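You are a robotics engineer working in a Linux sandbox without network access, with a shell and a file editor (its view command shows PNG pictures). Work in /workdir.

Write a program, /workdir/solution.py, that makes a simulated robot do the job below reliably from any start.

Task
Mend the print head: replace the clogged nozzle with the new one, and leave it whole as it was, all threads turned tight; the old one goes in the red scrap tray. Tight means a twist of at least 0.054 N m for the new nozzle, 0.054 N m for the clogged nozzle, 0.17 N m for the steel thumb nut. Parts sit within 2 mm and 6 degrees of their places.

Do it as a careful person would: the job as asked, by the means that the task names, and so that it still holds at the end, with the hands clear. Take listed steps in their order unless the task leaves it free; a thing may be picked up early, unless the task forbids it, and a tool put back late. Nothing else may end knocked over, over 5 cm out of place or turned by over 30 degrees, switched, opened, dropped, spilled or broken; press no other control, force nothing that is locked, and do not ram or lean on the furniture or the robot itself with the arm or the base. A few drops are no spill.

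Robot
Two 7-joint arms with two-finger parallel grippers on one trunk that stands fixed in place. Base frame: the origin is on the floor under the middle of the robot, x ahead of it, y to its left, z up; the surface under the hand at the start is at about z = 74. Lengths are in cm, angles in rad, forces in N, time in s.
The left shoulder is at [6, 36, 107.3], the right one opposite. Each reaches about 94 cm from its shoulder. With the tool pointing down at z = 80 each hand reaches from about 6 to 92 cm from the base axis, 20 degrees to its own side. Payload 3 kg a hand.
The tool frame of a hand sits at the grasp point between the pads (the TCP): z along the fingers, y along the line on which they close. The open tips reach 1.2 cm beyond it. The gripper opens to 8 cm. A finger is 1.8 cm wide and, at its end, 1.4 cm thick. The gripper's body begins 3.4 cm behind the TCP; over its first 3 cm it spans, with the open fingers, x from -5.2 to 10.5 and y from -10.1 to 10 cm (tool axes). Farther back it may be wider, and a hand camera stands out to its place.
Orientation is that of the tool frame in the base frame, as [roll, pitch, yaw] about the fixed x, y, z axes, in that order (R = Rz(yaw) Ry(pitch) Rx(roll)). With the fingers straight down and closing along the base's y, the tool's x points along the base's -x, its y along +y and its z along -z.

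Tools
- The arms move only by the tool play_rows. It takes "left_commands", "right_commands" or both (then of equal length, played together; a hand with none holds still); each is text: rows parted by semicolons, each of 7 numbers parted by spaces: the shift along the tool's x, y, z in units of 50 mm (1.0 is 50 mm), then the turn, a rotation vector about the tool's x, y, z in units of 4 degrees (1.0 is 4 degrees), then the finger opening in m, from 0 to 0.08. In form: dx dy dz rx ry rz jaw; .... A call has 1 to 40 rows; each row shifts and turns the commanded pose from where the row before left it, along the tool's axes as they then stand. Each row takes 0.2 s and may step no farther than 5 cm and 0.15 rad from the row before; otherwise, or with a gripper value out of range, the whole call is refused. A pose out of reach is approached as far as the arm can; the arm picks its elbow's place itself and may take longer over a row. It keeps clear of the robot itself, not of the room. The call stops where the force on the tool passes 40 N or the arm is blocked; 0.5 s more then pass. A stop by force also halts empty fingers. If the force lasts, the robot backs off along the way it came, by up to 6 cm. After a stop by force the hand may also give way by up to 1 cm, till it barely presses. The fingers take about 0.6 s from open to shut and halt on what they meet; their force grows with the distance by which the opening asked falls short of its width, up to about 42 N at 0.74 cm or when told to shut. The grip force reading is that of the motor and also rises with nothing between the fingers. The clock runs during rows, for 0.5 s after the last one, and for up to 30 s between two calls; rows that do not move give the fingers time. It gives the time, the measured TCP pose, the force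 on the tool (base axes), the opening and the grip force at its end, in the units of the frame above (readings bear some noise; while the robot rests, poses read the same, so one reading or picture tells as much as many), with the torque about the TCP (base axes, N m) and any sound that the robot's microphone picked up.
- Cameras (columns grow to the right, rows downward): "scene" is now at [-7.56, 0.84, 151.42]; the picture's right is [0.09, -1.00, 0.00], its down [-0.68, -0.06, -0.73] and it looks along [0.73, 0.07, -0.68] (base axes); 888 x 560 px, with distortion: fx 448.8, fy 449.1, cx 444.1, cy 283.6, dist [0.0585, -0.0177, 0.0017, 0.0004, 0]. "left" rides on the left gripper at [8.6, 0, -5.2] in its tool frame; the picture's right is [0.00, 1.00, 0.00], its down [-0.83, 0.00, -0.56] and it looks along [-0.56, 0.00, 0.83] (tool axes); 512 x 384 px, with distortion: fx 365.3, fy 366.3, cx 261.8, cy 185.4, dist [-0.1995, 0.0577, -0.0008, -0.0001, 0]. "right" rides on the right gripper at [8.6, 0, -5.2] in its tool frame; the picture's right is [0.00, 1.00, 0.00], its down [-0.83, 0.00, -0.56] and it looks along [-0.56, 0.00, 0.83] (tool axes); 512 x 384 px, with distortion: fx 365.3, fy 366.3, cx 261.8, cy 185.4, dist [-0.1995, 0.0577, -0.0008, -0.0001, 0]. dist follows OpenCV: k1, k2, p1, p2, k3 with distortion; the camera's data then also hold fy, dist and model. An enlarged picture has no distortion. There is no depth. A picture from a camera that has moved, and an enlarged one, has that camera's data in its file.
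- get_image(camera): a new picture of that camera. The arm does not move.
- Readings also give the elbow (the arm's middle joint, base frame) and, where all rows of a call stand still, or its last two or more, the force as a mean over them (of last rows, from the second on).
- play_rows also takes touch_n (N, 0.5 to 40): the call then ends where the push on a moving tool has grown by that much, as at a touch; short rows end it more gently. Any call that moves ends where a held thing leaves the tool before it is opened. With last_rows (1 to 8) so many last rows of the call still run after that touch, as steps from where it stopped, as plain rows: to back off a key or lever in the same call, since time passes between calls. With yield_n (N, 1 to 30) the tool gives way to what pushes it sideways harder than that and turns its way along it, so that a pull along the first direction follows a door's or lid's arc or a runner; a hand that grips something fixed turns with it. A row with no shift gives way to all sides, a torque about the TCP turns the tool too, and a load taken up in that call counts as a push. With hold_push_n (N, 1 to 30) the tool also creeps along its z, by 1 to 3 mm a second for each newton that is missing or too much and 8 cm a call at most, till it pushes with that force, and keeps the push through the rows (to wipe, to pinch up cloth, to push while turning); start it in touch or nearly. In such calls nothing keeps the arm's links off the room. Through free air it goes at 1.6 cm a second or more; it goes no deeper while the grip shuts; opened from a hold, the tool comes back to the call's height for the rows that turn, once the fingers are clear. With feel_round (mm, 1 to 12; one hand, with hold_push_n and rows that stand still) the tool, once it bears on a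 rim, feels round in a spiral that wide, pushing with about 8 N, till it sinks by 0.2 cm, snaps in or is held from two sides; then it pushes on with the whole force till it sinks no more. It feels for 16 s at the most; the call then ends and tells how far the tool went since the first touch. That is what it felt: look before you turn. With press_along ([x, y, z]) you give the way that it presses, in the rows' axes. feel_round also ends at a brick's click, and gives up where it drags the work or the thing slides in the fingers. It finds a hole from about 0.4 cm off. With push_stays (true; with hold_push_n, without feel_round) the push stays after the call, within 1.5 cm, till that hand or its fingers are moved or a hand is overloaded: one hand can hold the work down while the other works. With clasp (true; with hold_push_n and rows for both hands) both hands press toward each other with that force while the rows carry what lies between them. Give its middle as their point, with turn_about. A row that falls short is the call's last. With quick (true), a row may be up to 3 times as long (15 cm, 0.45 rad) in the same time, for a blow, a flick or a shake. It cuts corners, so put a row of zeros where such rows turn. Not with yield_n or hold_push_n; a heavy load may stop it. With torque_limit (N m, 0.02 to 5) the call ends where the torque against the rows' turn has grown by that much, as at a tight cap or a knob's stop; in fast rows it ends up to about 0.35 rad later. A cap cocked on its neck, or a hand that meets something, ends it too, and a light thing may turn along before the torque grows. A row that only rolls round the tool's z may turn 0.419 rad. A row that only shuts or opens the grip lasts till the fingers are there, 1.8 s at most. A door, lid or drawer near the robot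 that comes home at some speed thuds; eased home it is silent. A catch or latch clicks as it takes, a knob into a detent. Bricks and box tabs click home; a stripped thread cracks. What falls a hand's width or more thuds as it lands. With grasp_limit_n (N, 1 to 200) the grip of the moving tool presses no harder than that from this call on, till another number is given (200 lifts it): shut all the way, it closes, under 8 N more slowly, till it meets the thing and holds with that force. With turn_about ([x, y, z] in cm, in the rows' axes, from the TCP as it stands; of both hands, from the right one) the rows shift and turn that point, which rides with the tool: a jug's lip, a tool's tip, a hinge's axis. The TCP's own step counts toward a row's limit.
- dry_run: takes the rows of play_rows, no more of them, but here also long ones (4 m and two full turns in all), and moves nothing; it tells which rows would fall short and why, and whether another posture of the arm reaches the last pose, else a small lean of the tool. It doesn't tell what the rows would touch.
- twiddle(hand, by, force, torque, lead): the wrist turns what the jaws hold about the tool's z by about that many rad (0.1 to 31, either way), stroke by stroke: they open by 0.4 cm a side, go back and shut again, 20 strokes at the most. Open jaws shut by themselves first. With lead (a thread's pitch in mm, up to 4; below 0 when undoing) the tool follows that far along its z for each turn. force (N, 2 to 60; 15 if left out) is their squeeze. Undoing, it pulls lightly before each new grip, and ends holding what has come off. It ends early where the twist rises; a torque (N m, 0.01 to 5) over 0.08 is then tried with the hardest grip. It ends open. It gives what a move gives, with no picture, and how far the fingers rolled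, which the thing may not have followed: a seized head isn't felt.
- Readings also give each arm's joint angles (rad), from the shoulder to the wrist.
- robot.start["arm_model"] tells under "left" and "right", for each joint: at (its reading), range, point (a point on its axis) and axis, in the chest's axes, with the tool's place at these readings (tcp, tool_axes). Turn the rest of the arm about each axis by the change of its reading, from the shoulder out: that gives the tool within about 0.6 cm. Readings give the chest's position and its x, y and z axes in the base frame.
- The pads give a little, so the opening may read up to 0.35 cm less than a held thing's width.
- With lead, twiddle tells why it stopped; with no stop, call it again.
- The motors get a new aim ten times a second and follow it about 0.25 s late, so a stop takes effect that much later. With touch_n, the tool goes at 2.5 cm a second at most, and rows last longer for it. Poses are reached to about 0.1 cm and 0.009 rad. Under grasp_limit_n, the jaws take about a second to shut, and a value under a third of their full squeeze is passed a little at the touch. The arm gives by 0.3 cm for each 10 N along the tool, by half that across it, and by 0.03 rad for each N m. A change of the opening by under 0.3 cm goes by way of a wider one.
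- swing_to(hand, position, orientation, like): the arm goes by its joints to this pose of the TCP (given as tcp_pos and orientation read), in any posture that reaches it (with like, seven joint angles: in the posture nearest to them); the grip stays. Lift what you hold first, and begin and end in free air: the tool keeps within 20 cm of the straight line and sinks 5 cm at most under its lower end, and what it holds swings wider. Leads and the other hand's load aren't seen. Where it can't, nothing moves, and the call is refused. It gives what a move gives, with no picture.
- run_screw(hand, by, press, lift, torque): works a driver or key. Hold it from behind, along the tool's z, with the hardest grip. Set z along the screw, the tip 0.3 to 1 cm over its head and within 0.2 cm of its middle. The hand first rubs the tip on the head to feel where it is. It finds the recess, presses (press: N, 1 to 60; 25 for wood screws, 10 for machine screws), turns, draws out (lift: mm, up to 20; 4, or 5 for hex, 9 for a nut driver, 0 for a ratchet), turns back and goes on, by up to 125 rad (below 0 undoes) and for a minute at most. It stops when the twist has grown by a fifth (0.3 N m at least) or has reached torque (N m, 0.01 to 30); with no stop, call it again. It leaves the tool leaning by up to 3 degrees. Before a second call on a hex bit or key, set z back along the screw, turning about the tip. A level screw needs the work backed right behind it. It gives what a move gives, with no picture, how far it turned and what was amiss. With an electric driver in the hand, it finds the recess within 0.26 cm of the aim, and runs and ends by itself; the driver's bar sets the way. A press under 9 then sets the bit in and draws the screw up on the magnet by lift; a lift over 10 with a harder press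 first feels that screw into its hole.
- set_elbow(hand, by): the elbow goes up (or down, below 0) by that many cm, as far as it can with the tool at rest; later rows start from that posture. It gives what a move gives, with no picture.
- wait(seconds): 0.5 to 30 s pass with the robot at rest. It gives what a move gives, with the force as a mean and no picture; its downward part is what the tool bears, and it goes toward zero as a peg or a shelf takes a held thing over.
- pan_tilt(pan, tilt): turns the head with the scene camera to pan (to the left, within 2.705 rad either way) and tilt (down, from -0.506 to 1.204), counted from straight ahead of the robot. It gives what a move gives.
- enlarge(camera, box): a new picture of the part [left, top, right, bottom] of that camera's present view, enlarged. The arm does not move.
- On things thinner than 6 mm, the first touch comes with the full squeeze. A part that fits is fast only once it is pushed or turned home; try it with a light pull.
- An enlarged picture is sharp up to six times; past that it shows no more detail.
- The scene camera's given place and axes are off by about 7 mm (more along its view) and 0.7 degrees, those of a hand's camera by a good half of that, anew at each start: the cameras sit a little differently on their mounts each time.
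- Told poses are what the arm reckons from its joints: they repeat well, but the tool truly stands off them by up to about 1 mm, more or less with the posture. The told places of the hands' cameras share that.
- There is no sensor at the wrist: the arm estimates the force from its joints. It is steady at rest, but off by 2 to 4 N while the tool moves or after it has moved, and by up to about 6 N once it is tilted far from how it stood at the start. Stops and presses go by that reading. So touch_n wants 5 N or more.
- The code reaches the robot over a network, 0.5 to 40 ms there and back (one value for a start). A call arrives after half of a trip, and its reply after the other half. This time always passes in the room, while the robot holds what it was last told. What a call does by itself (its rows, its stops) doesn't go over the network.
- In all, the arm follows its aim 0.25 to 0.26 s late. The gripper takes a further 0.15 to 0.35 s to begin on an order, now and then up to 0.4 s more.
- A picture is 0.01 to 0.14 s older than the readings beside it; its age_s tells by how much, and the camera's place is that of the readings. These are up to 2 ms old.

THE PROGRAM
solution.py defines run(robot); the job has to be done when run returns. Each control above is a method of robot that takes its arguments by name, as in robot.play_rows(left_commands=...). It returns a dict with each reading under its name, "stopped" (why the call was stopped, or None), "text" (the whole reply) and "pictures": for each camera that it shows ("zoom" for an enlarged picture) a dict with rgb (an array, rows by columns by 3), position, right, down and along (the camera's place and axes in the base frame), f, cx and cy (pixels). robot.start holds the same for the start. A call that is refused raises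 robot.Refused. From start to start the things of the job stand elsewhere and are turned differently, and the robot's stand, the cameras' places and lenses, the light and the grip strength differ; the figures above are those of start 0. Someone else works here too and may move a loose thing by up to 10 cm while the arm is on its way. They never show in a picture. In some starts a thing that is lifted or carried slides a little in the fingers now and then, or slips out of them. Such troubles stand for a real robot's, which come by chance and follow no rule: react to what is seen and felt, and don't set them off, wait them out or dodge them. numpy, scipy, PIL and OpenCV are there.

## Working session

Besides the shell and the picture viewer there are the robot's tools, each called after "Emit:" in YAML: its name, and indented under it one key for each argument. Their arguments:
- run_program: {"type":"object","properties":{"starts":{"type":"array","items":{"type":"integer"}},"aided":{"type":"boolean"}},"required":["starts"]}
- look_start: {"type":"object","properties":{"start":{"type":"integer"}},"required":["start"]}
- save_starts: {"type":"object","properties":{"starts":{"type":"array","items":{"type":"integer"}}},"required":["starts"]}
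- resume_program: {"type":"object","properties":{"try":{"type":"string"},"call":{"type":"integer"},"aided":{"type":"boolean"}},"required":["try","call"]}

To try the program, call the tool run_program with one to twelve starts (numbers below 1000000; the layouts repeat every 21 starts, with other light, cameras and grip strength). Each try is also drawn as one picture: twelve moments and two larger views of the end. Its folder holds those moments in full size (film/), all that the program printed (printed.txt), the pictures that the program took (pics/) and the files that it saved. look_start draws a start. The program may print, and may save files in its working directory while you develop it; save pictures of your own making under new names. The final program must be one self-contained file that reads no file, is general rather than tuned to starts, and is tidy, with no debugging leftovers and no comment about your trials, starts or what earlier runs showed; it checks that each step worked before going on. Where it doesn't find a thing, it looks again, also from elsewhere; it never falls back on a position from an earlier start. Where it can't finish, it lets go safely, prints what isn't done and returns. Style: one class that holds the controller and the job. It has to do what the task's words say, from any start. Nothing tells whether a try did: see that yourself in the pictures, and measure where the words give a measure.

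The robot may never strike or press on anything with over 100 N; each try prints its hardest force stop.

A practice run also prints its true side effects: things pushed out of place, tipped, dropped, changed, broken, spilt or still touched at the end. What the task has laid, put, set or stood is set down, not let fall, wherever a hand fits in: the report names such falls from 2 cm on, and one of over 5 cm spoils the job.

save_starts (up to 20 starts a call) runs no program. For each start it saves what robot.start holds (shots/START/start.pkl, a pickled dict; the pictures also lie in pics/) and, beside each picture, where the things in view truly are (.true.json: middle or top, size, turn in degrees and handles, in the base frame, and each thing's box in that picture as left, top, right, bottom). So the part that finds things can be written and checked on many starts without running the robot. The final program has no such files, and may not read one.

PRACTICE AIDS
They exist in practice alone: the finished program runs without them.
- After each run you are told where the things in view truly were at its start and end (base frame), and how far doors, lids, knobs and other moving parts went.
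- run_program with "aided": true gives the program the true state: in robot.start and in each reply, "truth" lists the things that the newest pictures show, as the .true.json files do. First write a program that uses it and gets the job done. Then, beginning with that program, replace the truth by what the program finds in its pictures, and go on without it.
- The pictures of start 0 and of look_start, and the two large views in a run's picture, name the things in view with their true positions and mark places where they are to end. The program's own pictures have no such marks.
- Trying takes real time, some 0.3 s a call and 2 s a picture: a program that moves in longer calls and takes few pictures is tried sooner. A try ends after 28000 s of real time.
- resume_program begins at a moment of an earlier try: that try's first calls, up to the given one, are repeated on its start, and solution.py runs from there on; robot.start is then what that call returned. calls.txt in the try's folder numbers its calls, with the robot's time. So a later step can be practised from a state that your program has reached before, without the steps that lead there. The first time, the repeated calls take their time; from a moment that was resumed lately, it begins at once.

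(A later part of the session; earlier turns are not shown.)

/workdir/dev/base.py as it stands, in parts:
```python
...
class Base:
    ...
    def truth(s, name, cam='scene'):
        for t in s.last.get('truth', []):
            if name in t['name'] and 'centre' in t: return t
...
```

```bash
cd /workdir && ls && ls dev runs tmp | head -100 && cat dev/base.py && cat dev/e13.py && cat tmp/mont.py
```

```text
dev
pics
runs
shots
solution.py
start0
tmp
dev:
base.py
e1.py
e10.py
e11.py
e12.py
e13.py
e2.py
e3.py
e4.py
e5.py
e6.py
e7.py
e8.py
e9.py

runs:
003_start0
004_start0
006_start3
007_start3
008_start3
009_start3
010_start3
011_start3
012_start3
013_start3
014_start3
015_start3
016_start3
017_start3
018_start0
018_start1
018_start10
018_start12
018_start14
018_start16
018_start17
018_start19
018_start2
018_start20
018_start5
018_start7

tmp:
grid.py
m.png
m0.png
m1.png
m2.png
mont.py
sum.py
import numpy as np, cv2, pickle
from scipy.spatial.transform import Rotation as Rot

def rpy(o): return Rot.from_euler('xyz', o).as_matrix()
def rz(a): return Rot.from_euler('z', a).as_matrix()
def down(yaw):
    """tool straight down; yaw=0: tool x along -x."""
    return rz(yaw) @ np.diag([-1., 1, -1])
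def yaw_of(R): return np.arctan2(-R[0,1], R[1,1])
V = lambda *a: np.array(a, float)

class Base:
    def __init__(s, robot):
        s.r = robot; s.last = robot.start; s.n = 0
        s.jaw = {h: robot.start[h+'_gripper_width']/100 for h in ('left','right')}
        for h in s.jaw:
            if robot.start[h+'_grasp_force'] > 2: s.jaw[h] = 0
        s.cmd = {h: s.pose(h) for h in s.jaw}
    def pose(s, h):
        return np.array(s.last[h+'_tcp_pos'], float), rpy(s.last[h+'_orientation'])
    def sync(s, h): s.cmd[h] = s.pose(h)
    def rows(s, p0, R0, p1, R1, jaw, step=4.0, astep=0.13):
        rv = Rot.from_matrix(R0.T @ R1).as_rotvec()
        n = int(max(1, np.ceil(np.linalg.norm(p1-p0)/step), np.ceil(np.linalg.norm(rv)/astep)))
        out = []; R = R0
        for i in range(n):
            d = R.T @ (p1-p0) / n / 5
            w = rv / n / np.radians(4)
            out.append(' '.join('%.5f' % v for v in [*d, *w, jaw]))
            R = R @ Rot.from_rotvec(rv/n).as_matrix()
        return out
    def move(s, h, p=None, R=None, jaw=None, step=4.0, astep=0.13, hold=0, **kw):
        p0, R0 = s.cmd[h]
        if R is None: R = R0
        if p is None: p = p0
        p = np.array(p, float)
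        if jaw is not None: s.jaw[h] = jaw
        rows = s.rows(p0, R0, p, R, s.jaw[h], step, astep) + ['0 0 0 0 0 0 %.5f' % s.jaw[h]]*hold
        s.cmd[h] = (p, R)
        for i in range(0, len(rows), 40):
            s.last = s.r.play_rows(**{h+'_commands': ';'.join(rows[i:i+40])}, **kw)
            if s.last['stopped']:
                s.sync(h)
                if 'touch_n' not in kw and 'torque_limit' not in kw: print('STOP', s.last['time'], s.last['stopped'][:90])
                break
        return s.last
    def exact(s, h, p, R, **kw):
        s.move(h, p, R, **kw)
        for i in range(3):
            pm, Rm = s.pose(h)
            if np.linalg.norm(pm-p) < 0.04 and Rot.from_matrix(Rm.T@R).magnitude() < 0.005: break
            s.cmd[h] = (pm + (p-pm)*0.3, Rm)
            s.move(h, p, R)
        return s.last
    def call(s, name, h, **kw):
        s.last = getattr(s.r, name)(hand=h, **kw); s.sync(h)
        return s.last
    def show(s, h, tag=''):
        r = s.last
        std = ('tcp_pos','orientation','wrist_force','torque','gripper_width','grasp_force','joint angles','elbow','mean force')
        ex = {k:v for k,v in r.items() if k not in ('stopped','text','time','truth','pictures','chest position','chest axes','head pan, tilt') and k.split('_',1)[-1] not in std and 'joints allow' not in k}
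        print(tag, 't', r['time'], r[h+'_tcp_pos'], 'yaw %.1f' % np.degrees(yaw_of(s.pose(h)[1])), 'F', r[h+'_wrist_force'], 'T', r[h+'_torque'], 'w', r[h+'_gripper_width'], r[h+'_grasp_force'], (r['stopped'] or '')[:70], {k:v for k,v in ex.items() if not k.startswith('stopped')} or '')
    def truth(s, name, cam='scene'):
        for t in s.last.get('truth', []):
            if name in t['name'] and 'centre' in t: return t
    def tr(s, *names):
        for n in names:
            t = s.truth(n)
            print('    truth', n, t and (t['centre'], t['yaw'], t['tilt'], t['foot_top_z']))
    def save(s, name, obj):
        pickle.dump(obj, open(name+'.pkl', 'wb'))
    def snap(s, cam, name, box=None):
        r = s.r.get_image(camera=cam) if box is None else s.r.enlarge(camera=cam, box=[float(b) for b in box])
        if 'truth' in r: s.last = dict(s.last, truth=r['truth'])
        p = list(r['pictures'].values())[0]
        cv2.imwrite(name+'.png', p['rgb'][..., ::-1])
        s.save(name, p)
        return p
    def zoom(s, cam, name, P, half):
        if cam == 'scene':
            p = s.r.start['pictures'].get('scene') or s.r.get_image(camera='scene')['pictures']['scene']
            d = np.array(P) - p['position']; c = V(d@p['right'], d@p['down'], d@p['along']); f=448.8; cx=444.1; cy=283.6; k=(0.0585,-0.0177)
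        else:
            p, R = s.pose(cam); d = R.T@(np.array(P)-p) - V(8.6,0,-5.2)
            c = V(d[1], d@V(-.8268,0,-.5625), d@V(-.5625,0,.8268)); f=365.3; cx=261.8; cy=185.4; k=(-0.1995,0.0577)
        x = c[:2]/c[2]; r2 = x@x; x = x*(1+k[0]*r2+k[1]*r2*r2)
        u, v = cx+f*x[0], cy+f*x[1]; w = f*half/c[2]
        W, H = (888, 560) if cam == 'scene' else (512, 384)
        w = min(w, W/2); hh = w*H/W; u = np.clip(u, w, W-w); v = np.clip(v, hh, H-hh)
        return s.snap(cam, name, [max(0,u-w), max(0,v-hh), min(W,u+w), min(H,v+hh)])
def run(robot):
    b = Base(robot); D=np.radians
    b.move('left', V(38,40,110), down(0)); b.move('right', V(38,-40,110), down(0))
    b.snap('scene','s0')
    T=b.last['truth']; b.save('truth',T)
    N=V(*b.truth('nut')['centre']); psi=D(b.truth('nut')['yaw']+90); C=N+rz(psi)@V(0,5,0)
    b.zoom('scene','s1',C-V(0,0,6),45)
    b.zoom('scene','s2',C-V(0,0,4),16)
    if b.truth('new'): b.zoom('scene','s3',b.truth('new')['centre'],22)
    d={h:max(np.hypot(*(p[:2]-V(6,s*36))) for p in (N,C)) for h,s in (('left',1),('right',-1))}
    h=min(d,key=d.get); s=1 if h=='right' else -1
    M=(N+C)/2; M[2]=87
    b.move(h, M+V(-6,0,8), down(0), jaw=0.04)
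    for i,a in enumerate((-45,15,75,135,190)):
        y=D(a)*s+(D(10)*s)
        b.move(h, M, down(y), astep=0.14, hold=1)
        p=b.snap(h,'v%d'%i,[64,96,448,384]); b.save('v%d_r'%i,{k:v for k,v in b.last.items()}); 
        if i in(1,3): b.snap(h,'w%d'%i)
    b.move(h, R=down(D(100)*s)); b.move(h, V(M[0]-10,M[1],92), down(D(10)*s))
    for i,j in enumerate((0.015,0.04,0.075)):
        b.move(h, jaw=j, hold=1); b.snap(h,'f%d'%i,[32,48,480,384]); b.save('f%d_r'%i,b.last)
    b.move(h, jaw=0); print(h, b.last[h+'_grasp_force'])
import sys
from PIL import Image, ImageDraw
out=sys.argv[1]; cols=int(sys.argv[2]); w=int(sys.argv[3]); fs=sys.argv[4:]
ims=[Image.open(f).convert('RGB') for f in fs]
ims=[im.resize((w,int(im.height*w/im.width)),Image.LANCZOS) for im in ims]
h=max(i.height for i in ims)
W=Image.new('RGB',(w*cols,h*((len(ims)+cols-1)//cols)))
for i,(im,f) in enumerate(zip(ims,fs)):
    ImageDraw.Draw(im).text((3,3),'/'.join(f.split('/')[-2:]),fill=(255,255,0))
    W.paste(im,((i%cols)*w,(i//cols)*h))
W.save(out)
```

```bash
cd /workdir && python3 tmp/mont.py tmp/m.png 2 888 runs/018_start{2,14,10,7,12,5}/s1.png && ls runs/018_start0
```

```text
calls.txt
f0.pkl
f0.png
f0_r.pkl
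f1.pkl
f1.png
f1_r.pkl
f2.pkl
f2.png
f2_r.pkl
film
film.png
pics
printed.txt
s0.pkl
s0.png
s1.pkl
s1.png
s2.pkl
s2.png
s3.pkl
s3.png
solution.py
truth.pkl
v0.pkl
v0.png
v0_r.pkl
v1.pkl
v1.png
v1_r.pkl
v2.pkl
v2.png
v2_r.pkl
v3.pkl
v3.png
v3_r.pkl
v4.pkl
v4.png
v4_r.pkl
w1.pkl
w1.png
w3.pkl
w3.png
```

View /workdir/tmp/m.png

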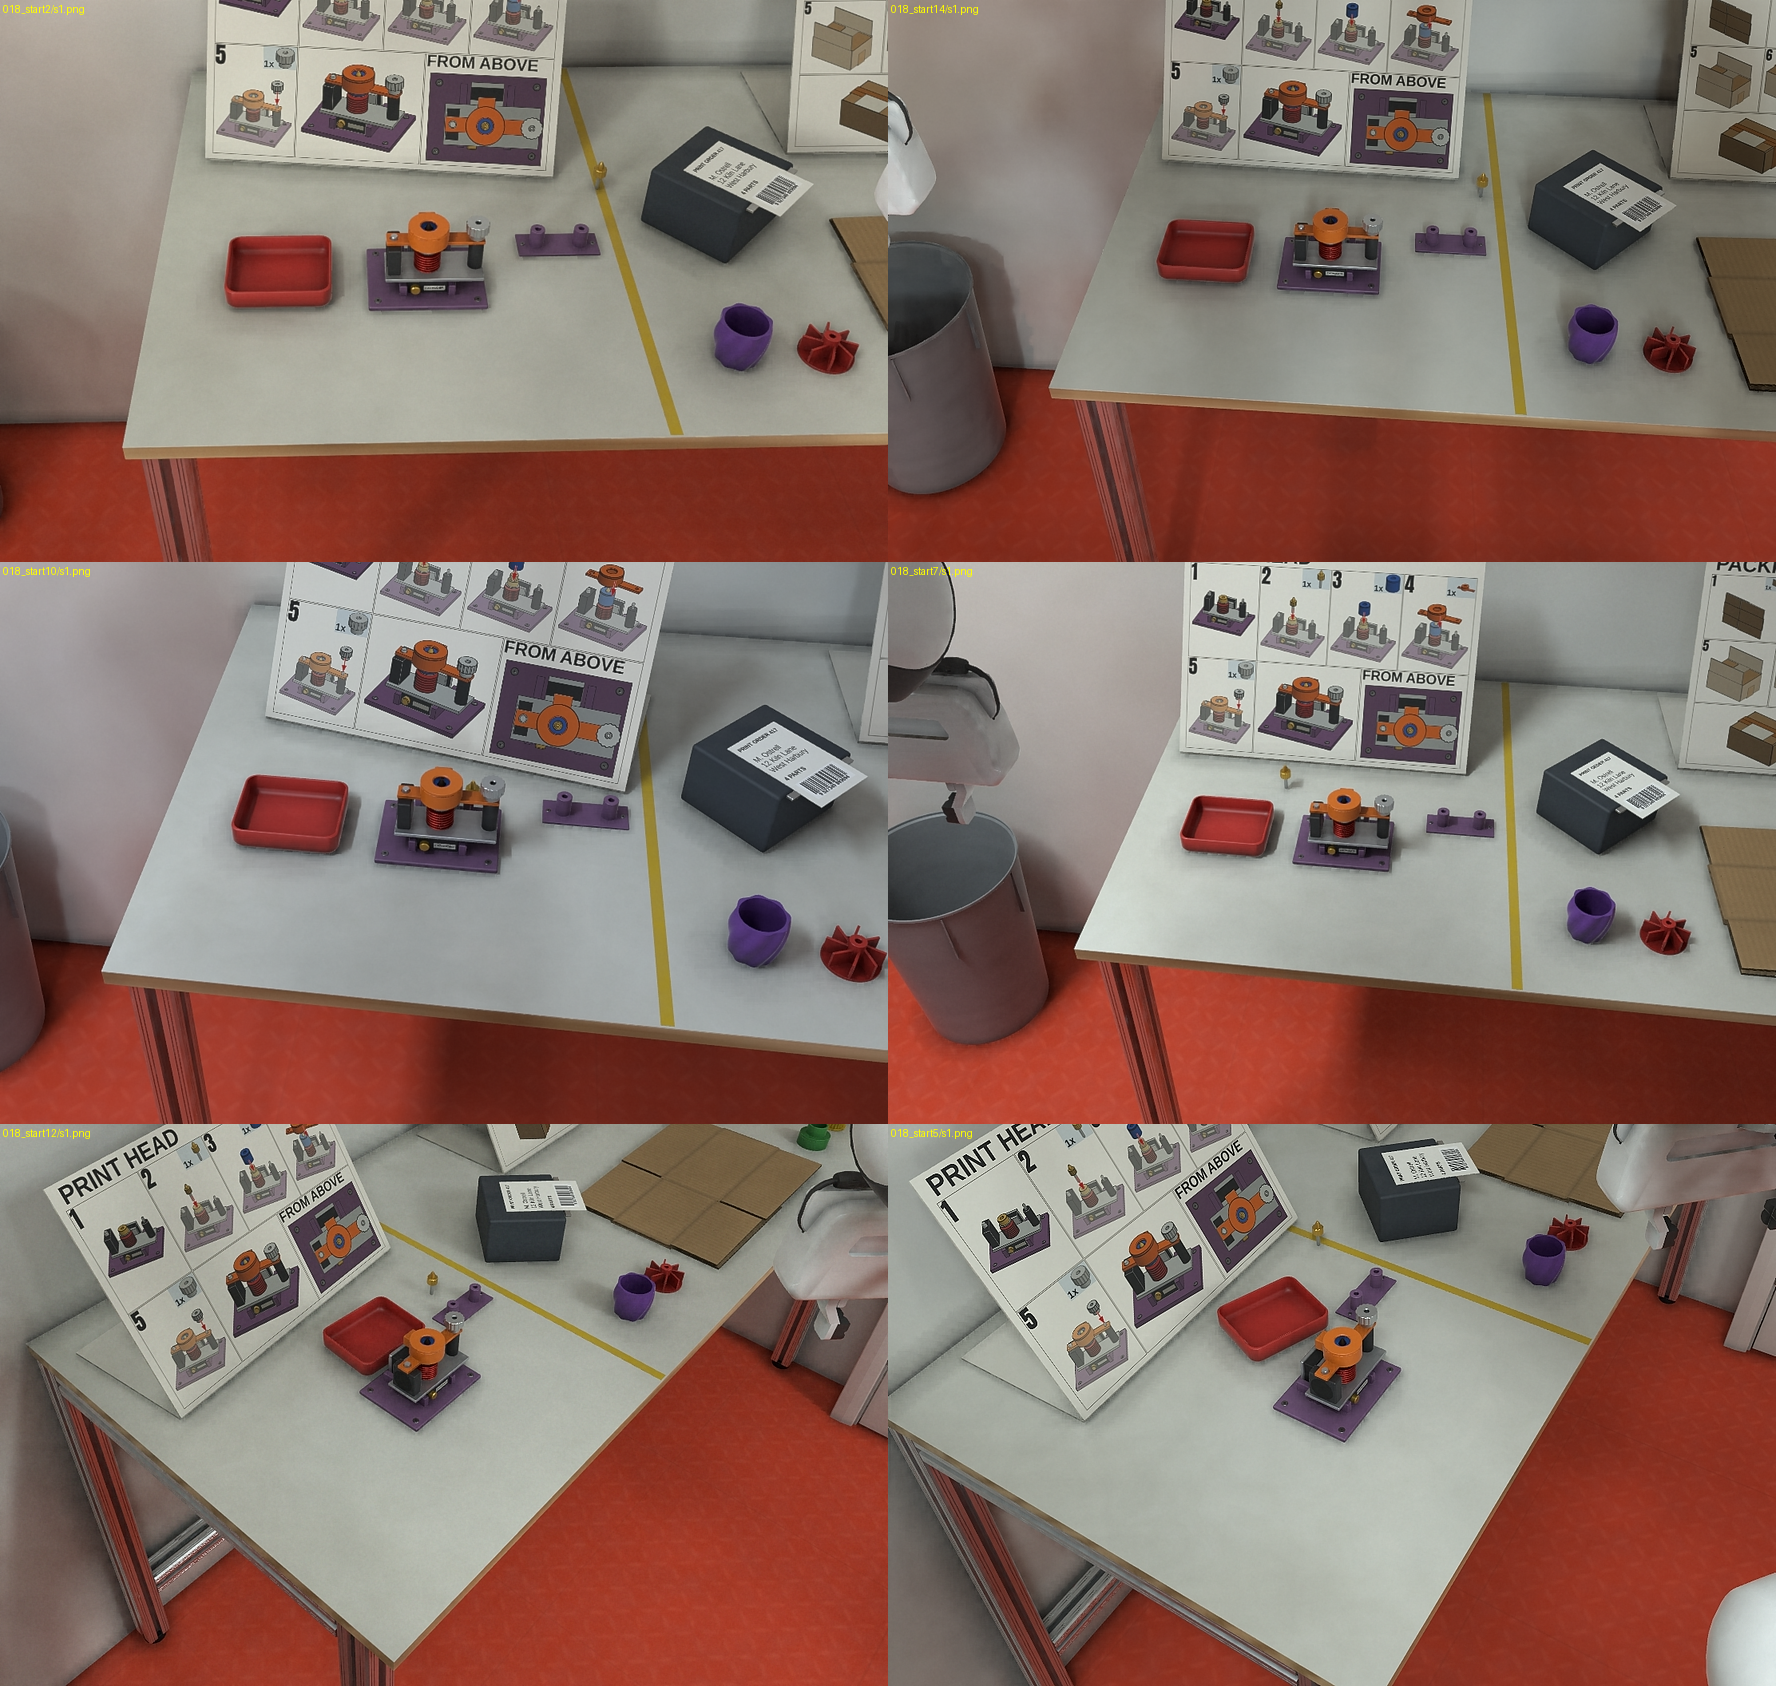

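```bash
cd /workdir && python3 tmp/mont.py tmp/m.png 4 512 runs/018_start10/v{0,1,2,3}.png runs/018_start10/v4.png runs/018_start10/f{0,1,2}.png runs/018_start5/v{0,1,2,3}.png
```

```text
(no output)
```

View /workdir/tmp/m.png

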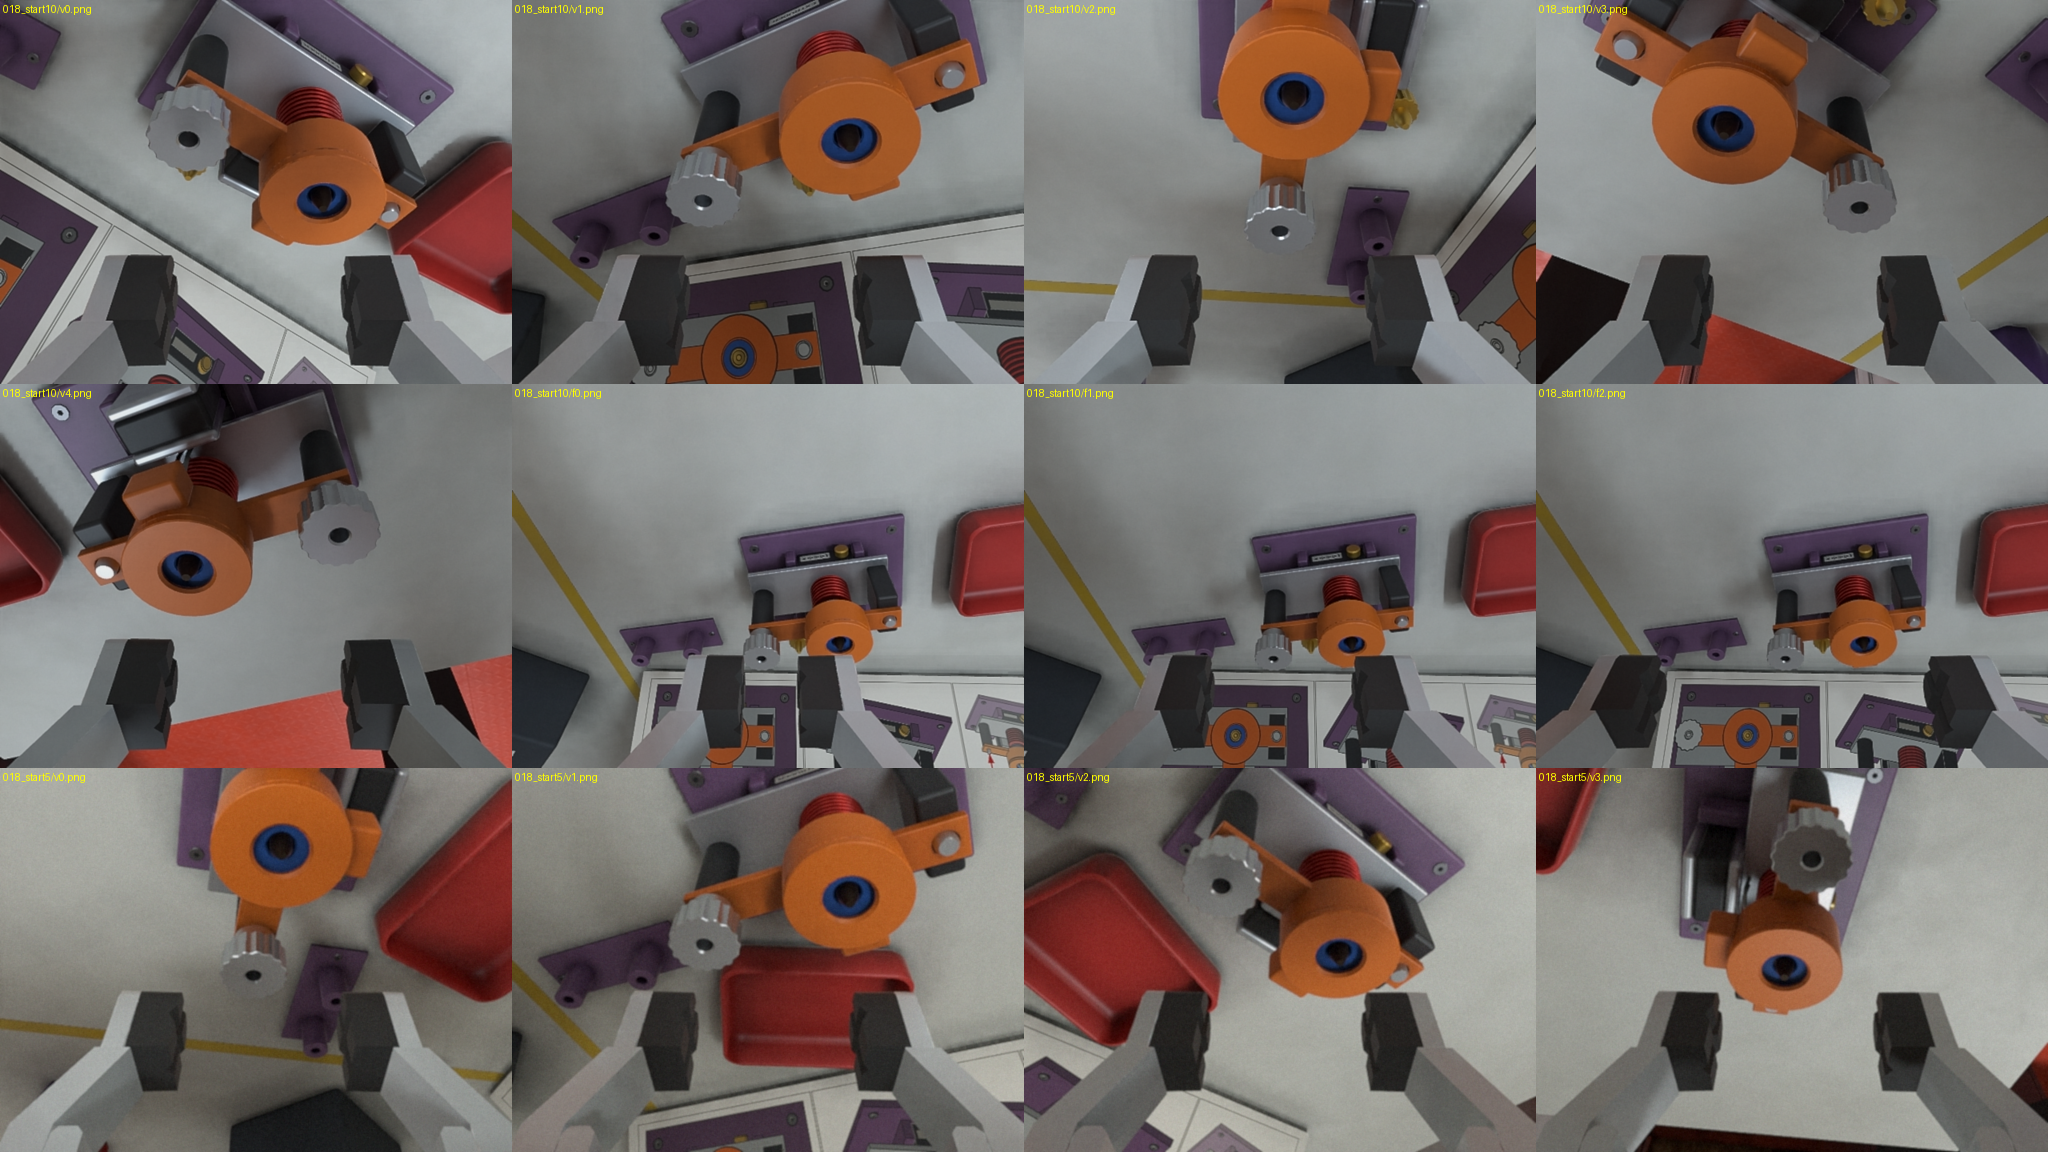

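```bash
cd /workdir && cat tmp/sum.py; python3 - <<'E'
import json,glob,numpy as np
for s in range(21):
    T={}
    for f in glob.glob(f'shots/{s}/pics/*.true.json'):
        j=json.load(open(f))
        for t in (j if isinstance(j,list) else j.get('things',[])):
            T.setdefault(t['name'],t)
    if s==0:
        for k,t in T.items(): print(k,{a:b for a,b in t.items() if a not in('name','box')})
E
```

```text
import json,glob,pickle
import numpy as np
from PIL import Image
for s in range(21):
    th={}
    for c in ['scene','left','right']:
        for t in json.load(open(f'shots/{s}/pics/000_{c}.true.json'))['things']:
            if 'centre' in t: th[t['name']]=t
    d=pickle.load(open(f'shots/{s}/start.pkl','rb'))
    print(s, d['left_tcp_pos'], d['right_tcp_pos'], d['head pan, tilt'], d['chest position'])
    for n,t in th.items():
        print('    ',n,t['centre'],t.get('size'),t.get('yaw'),t.get('tilt'))
ims=[Image.open(f'shots/{s}/pics/000_scene.png').crop((200,100,760,400)) for s in range(21)]
for k in range(2):
    W=Image.new('RGB',(560*3,300*4))
    for i,im in enumerate(ims[k*12:k*12+12]):
        W.paste(im,((i%3)*560,(i//3)*300))
    W.save(f'tmp/m{k}.png')
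cooling duct {'centre': [76.4, 0.2, 81.2], 'size': [10.1, 5.1, 2.0], 'yaw': -90.0, 'tilt': 0, 'foot_top_z': [80.2, 82.2]}
new nozzle {'centre': [66.3, -16.8, 76.0], 'size': [1.5, 1.5, 4.0], 'yaw': -162.0, 'tilt': 0, 'foot_top_z': [74.0, 78.0]}
silicone heater cover {'centre': [76.0, 1.0, 80.7], 'size': [2.6, 2.6, 2.3], 'yaw': -90.0, 'tilt': 0, 'foot_top_z': [79.5, 81.8]}
steel thumb nut {'centre': [76.0, -4.0, 81.5], 'size': [2.4, 2.4, 1.9], 'yaw': -90.0, 'tilt': 0, 'foot_top_z': [80.6, 82.5]}
clogged nozzle {'centre': [76.0, 1.0, 80.4], 'size': [1.5, 1.5, 4.0], 'yaw': -90.0, 'tilt': 0, 'foot_top_z': [78.4, 82.4]}
red scrap tray {'top': [77.0, 16.5, 74.4], 'size': [10.0, 8.0], 'yaw': -90.0}
printed plant pot {'centre': [65.0, -29.0, 76.4], 'size': [5.2, 5.2, 4.8], 'yaw': -90.0, 'tilt': 0, 'foot_top_z': [74.0, 78.8]}
printed impeller {'centre': [65.0, -38.0, 75.3], 'size': [5.4, 5.4, 2.6], 'yaw': -70.0, 'tilt': 0, 'foot_top_z': [74.0, 76.6]}
shipping label {'centre': [84.2, -34.3, 81.5], 'size': [7.6, 11.4, 0.0], 'yaw': -45.0, 'tilt': 0, 'foot_top_z': [81.4, 81.6]}
label feeder {'centre': [86.1, -32.4, 77.7], 'size': [12.0, 11.8, 7.5], 'yaw': -45.0, 'tilt': 0, 'foot_top_z': [74.0, 81.5]}
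```

```bash
cd /workdir && python3 - <<'E'
import json,glob,numpy as np,pickle
from scipy.spatial.transform import Rotation as Rot
for s in range(21):
    T={}
    for f in glob.glob(f'shots/{s}/pics/*.true.json'):
        for t in json.load(open(f))['things']:
            if 'centre' in t or 'top' in t: T.setdefault(t['name'],t)
    try:
        for t in pickle.load(open(f'runs/018_start{s}/truth.pkl','rb')):
            if 'centre' in t or 'top' in t: T.setdefault(t['name'],t)
    except Exception as e: pass
    nut=T['steel thumb nut']; psi=np.radians(nut['yaw']+90); R=Rot.from_euler('z',psi).as_matrix()
    C=np.array(nut['centre'])+R@[0,5,0]
    def hf(t):
        if t is None: return None
        p=np.array(t.get('centre',t.get('top'))); return (R.T@(p-C))[:2].round(1).tolist(), p.round(1).tolist()
    nn=T.get('new nozzle')
    d=[round(float(np.hypot(nn['centre'][0]-6,nn['centre'][1]-y)),1) for y in(36,-36)] if nn else None
    print(s,'C',C[:2].round(1),round(np.degrees(psi)),'new',hf(nn),'dist L,R',d,'tray',hf(T.get('red scrap tray')), [k for k in T if k not in('cooling duct','new nozzle','silicone heater cover','steel thumb nut','clogged nozzle','red scrap tray','printed plant pot','printed impeller','shipping label','label feeder')])
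E
```

```text
0 C [76.  1.] 0 new ([-9.7, -17.8], [66.3, -16.8, 76.0]) dist L,R [80.1, 63.3] tray ([1.0, 15.5], [77.0, 16.5, 74.4]) []
1 C [76.  6.] 0 new ([-9.6, 11.8], [66.4, 17.8, 76.0]) dist L,R [63.1, 80.9] tray ([1.0, 15.5], [77.0, 21.5, 74.4]) ['small shipping carton left bottom flap', 'small shipping carton left wall', 'small shipping carton front bottom flap']
2 C [76. -9.] 0 new ([16.1, -21.4], [92.1, -30.4, 76.0]) dist L,R [108.7, 86.3] tray ([1.0, 15.5], [77.0, 6.5, 74.4]) []
3 C [76. -4.] 0 new ([-4.6, -9.8], [71.4, -13.8, 76.0]) dist L,R [82.2, 69.1] tray ([1.0, 15.5], [77.0, 11.5, 74.4]) []
4 C [76.  1.] 0 new ([-2.9, -14.8], [73.1, -13.8, 76.0]) dist L,R [83.6, 70.7] tray ([1.0, 15.5], [77.0, 16.5, 74.4]) []
5 C [ 60.1 -16.3] 45 new ([16.8, -20.6], [86.5, -19.0, 76.0]) dist L,R [97.5, 82.3] tray ([12.9, -4.8], [72.6, -10.5, 74.4]) ['leaflet']
6 C [76.  1.] 0 new ([1.0, -11.9], [77.0, -10.9, 76.0]) dist L,R [85.1, 75.3] tray ([1.0, 15.5], [77.0, 16.5, 74.4]) ['small shipping carton left bottom flap', 'small shipping carton left wall', 'small shipping carton front bottom flap', 'small shipping carton', 'small shipping carton left top flap']
7 C [76. 11.] 0 new ([11.4, 9.5], [87.4, 20.5, 76.0]) dist L,R [82.9, 99.1] tray ([1.0, 15.5], [77.0, 26.5, 74.4]) ['small shipping carton left bottom flap', 'small shipping carton front bottom flap']
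8 C [67.2 -9.2] 45 new ([8.6, 8.1], [67.5, 2.6, 76.0]) dist L,R [70.0, 72.6] tray ([1.0, 15.5], [56.9, 2.5, 74.4]) ['leaflet']
9 C [76. 11.] 0 new ([-0.9, -11.4], [75.1, -0.4, 76.0]) dist L,R [78.1, 77.7] tray ([1.0, 15.5], [77.0, 26.5, 74.4]) ['small shipping carton left bottom flap']
10 C [76.  6.] 0 new ([4.7, -3.0], [80.7, 3.0, 76.6]) dist L,R [81.7, 84.3] tray ([1.0, 15.5], [77.0, 21.5, 74.4]) ['small shipping carton left bottom flap']
11 C [76.  6.] 0 new ([-0.2, -20.4], [75.8, -14.4, 76.0]) dist L,R [86.1, 73.1] tray ([1.0, 15.5], [77.0, 21.5, 74.4]) ['small shipping carton left bottom flap', 'small shipping carton left wall', 'small shipping carton front bottom flap']
12 C [67.2 -9.2] 45 new ([11.2, -14.5], [85.3, -11.5, 76.0]) dist L,R [92.4, 83.0] tray ([10.3, -1.9], [75.8, -3.2, 74.4]) ['leaflet']
13 C [76.  1.] 0 new ([-10.9, -20.9], [65.1, -19.9, 76.0]) dist L,R [81.3, 61.3] tray ([1.0, 15.5], [77.0, 16.5, 74.4]) []
14 C [76.  6.] 0 new ([16.4, -19.4], [92.4, -13.4, 76.0]) dist L,R [99.5, 89.3] tray ([1.0, 15.5], [77.0, 21.5, 74.4]) ['small shipping carton left bottom flap', 'small shipping carton left wall', 'small shipping carton front bottom flap', 'small shipping carton left top flap', 'small shipping carton']
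15 C [67.2 -9.2] 45 new ([10.6, 4.5], [71.5, 1.5, 76.0]) dist L,R [74.0, 75.5] tray ([1.0, 15.5], [56.9, 2.5, 74.4]) ['leaflet']
16 C [67.2 -9.2] 45 new ([12.2, -3.4], [78.2, -3.0, 76.0]) dist L,R [82.1, 79.4] tray ([1.0, 15.5], [56.9, 2.5, 74.4]) []
17 C [76. 11.] 0 new ([9.9, 17.2], [85.9, 28.2, 76.0]) dist L,R [80.3, 102.5] tray ([1.0, 15.5], [77.0, 26.5, 74.4]) ['small shipping carton left bottom flap', 'small shipping carton front bottom flap']
18 C [76. 11.] 0 new ([-7.3, 8.8], [68.7, 19.8, 76.0]) dist L,R [64.8, 83.9] tray ([1.0, 15.5], [77.0, 26.5, 74.4]) []
19 C [74.3 -2.2] 45 new ([-8.4, -0.4], [68.6, -8.4, 76.0]) dist L,R [76.7, 68.4] tray ([1.0, 15.5], [64.0, 9.5, 74.4]) ['leaflet']
20 C [81. 11.] 0 new ([-3.7, 1.3], [77.3, 12.3, 76.6]) dist L,R [75.1, 86.1] tray ([1.0, 15.5], [82.0, 26.5, 74.4]) []
```

```bash
cd /workdir && ls runs/009_start3/*.png runs/010_start3/*.png runs/013_start3/*.png | tr '\n' ' ' && python3 tmp/mont.py tmp/m.png 4 512 runs/009_start3/b{1,2,3,4,5,6,7,8}.png runs/010_start3/b{1,3,5,7}.png
```

```text
runs/009_start3/b0.png runs/009_start3/b1.png runs/009_start3/b2.png runs/009_start3/b3.png runs/009_start3/b4.png runs/009_start3/b5.png runs/009_start3/b6.png runs/009_start3/b7.png runs/009_start3/b8.png runs/009_start3/film.png runs/010_start3/b0.png runs/010_start3/b1.png runs/010_start3/b2.png runs/010_start3/b3.png runs/010_start3/b4.png runs/010_start3/b5.png runs/010_start3/b6.png runs/010_start3/b7.png runs/010_start3/b8.png runs/010_start3/film.png runs/013_start3/b0.png runs/013_start3/b1.png runs/013_start3/b2.png runs/013_start3/b3.png runs/013_start3/film.png 
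```

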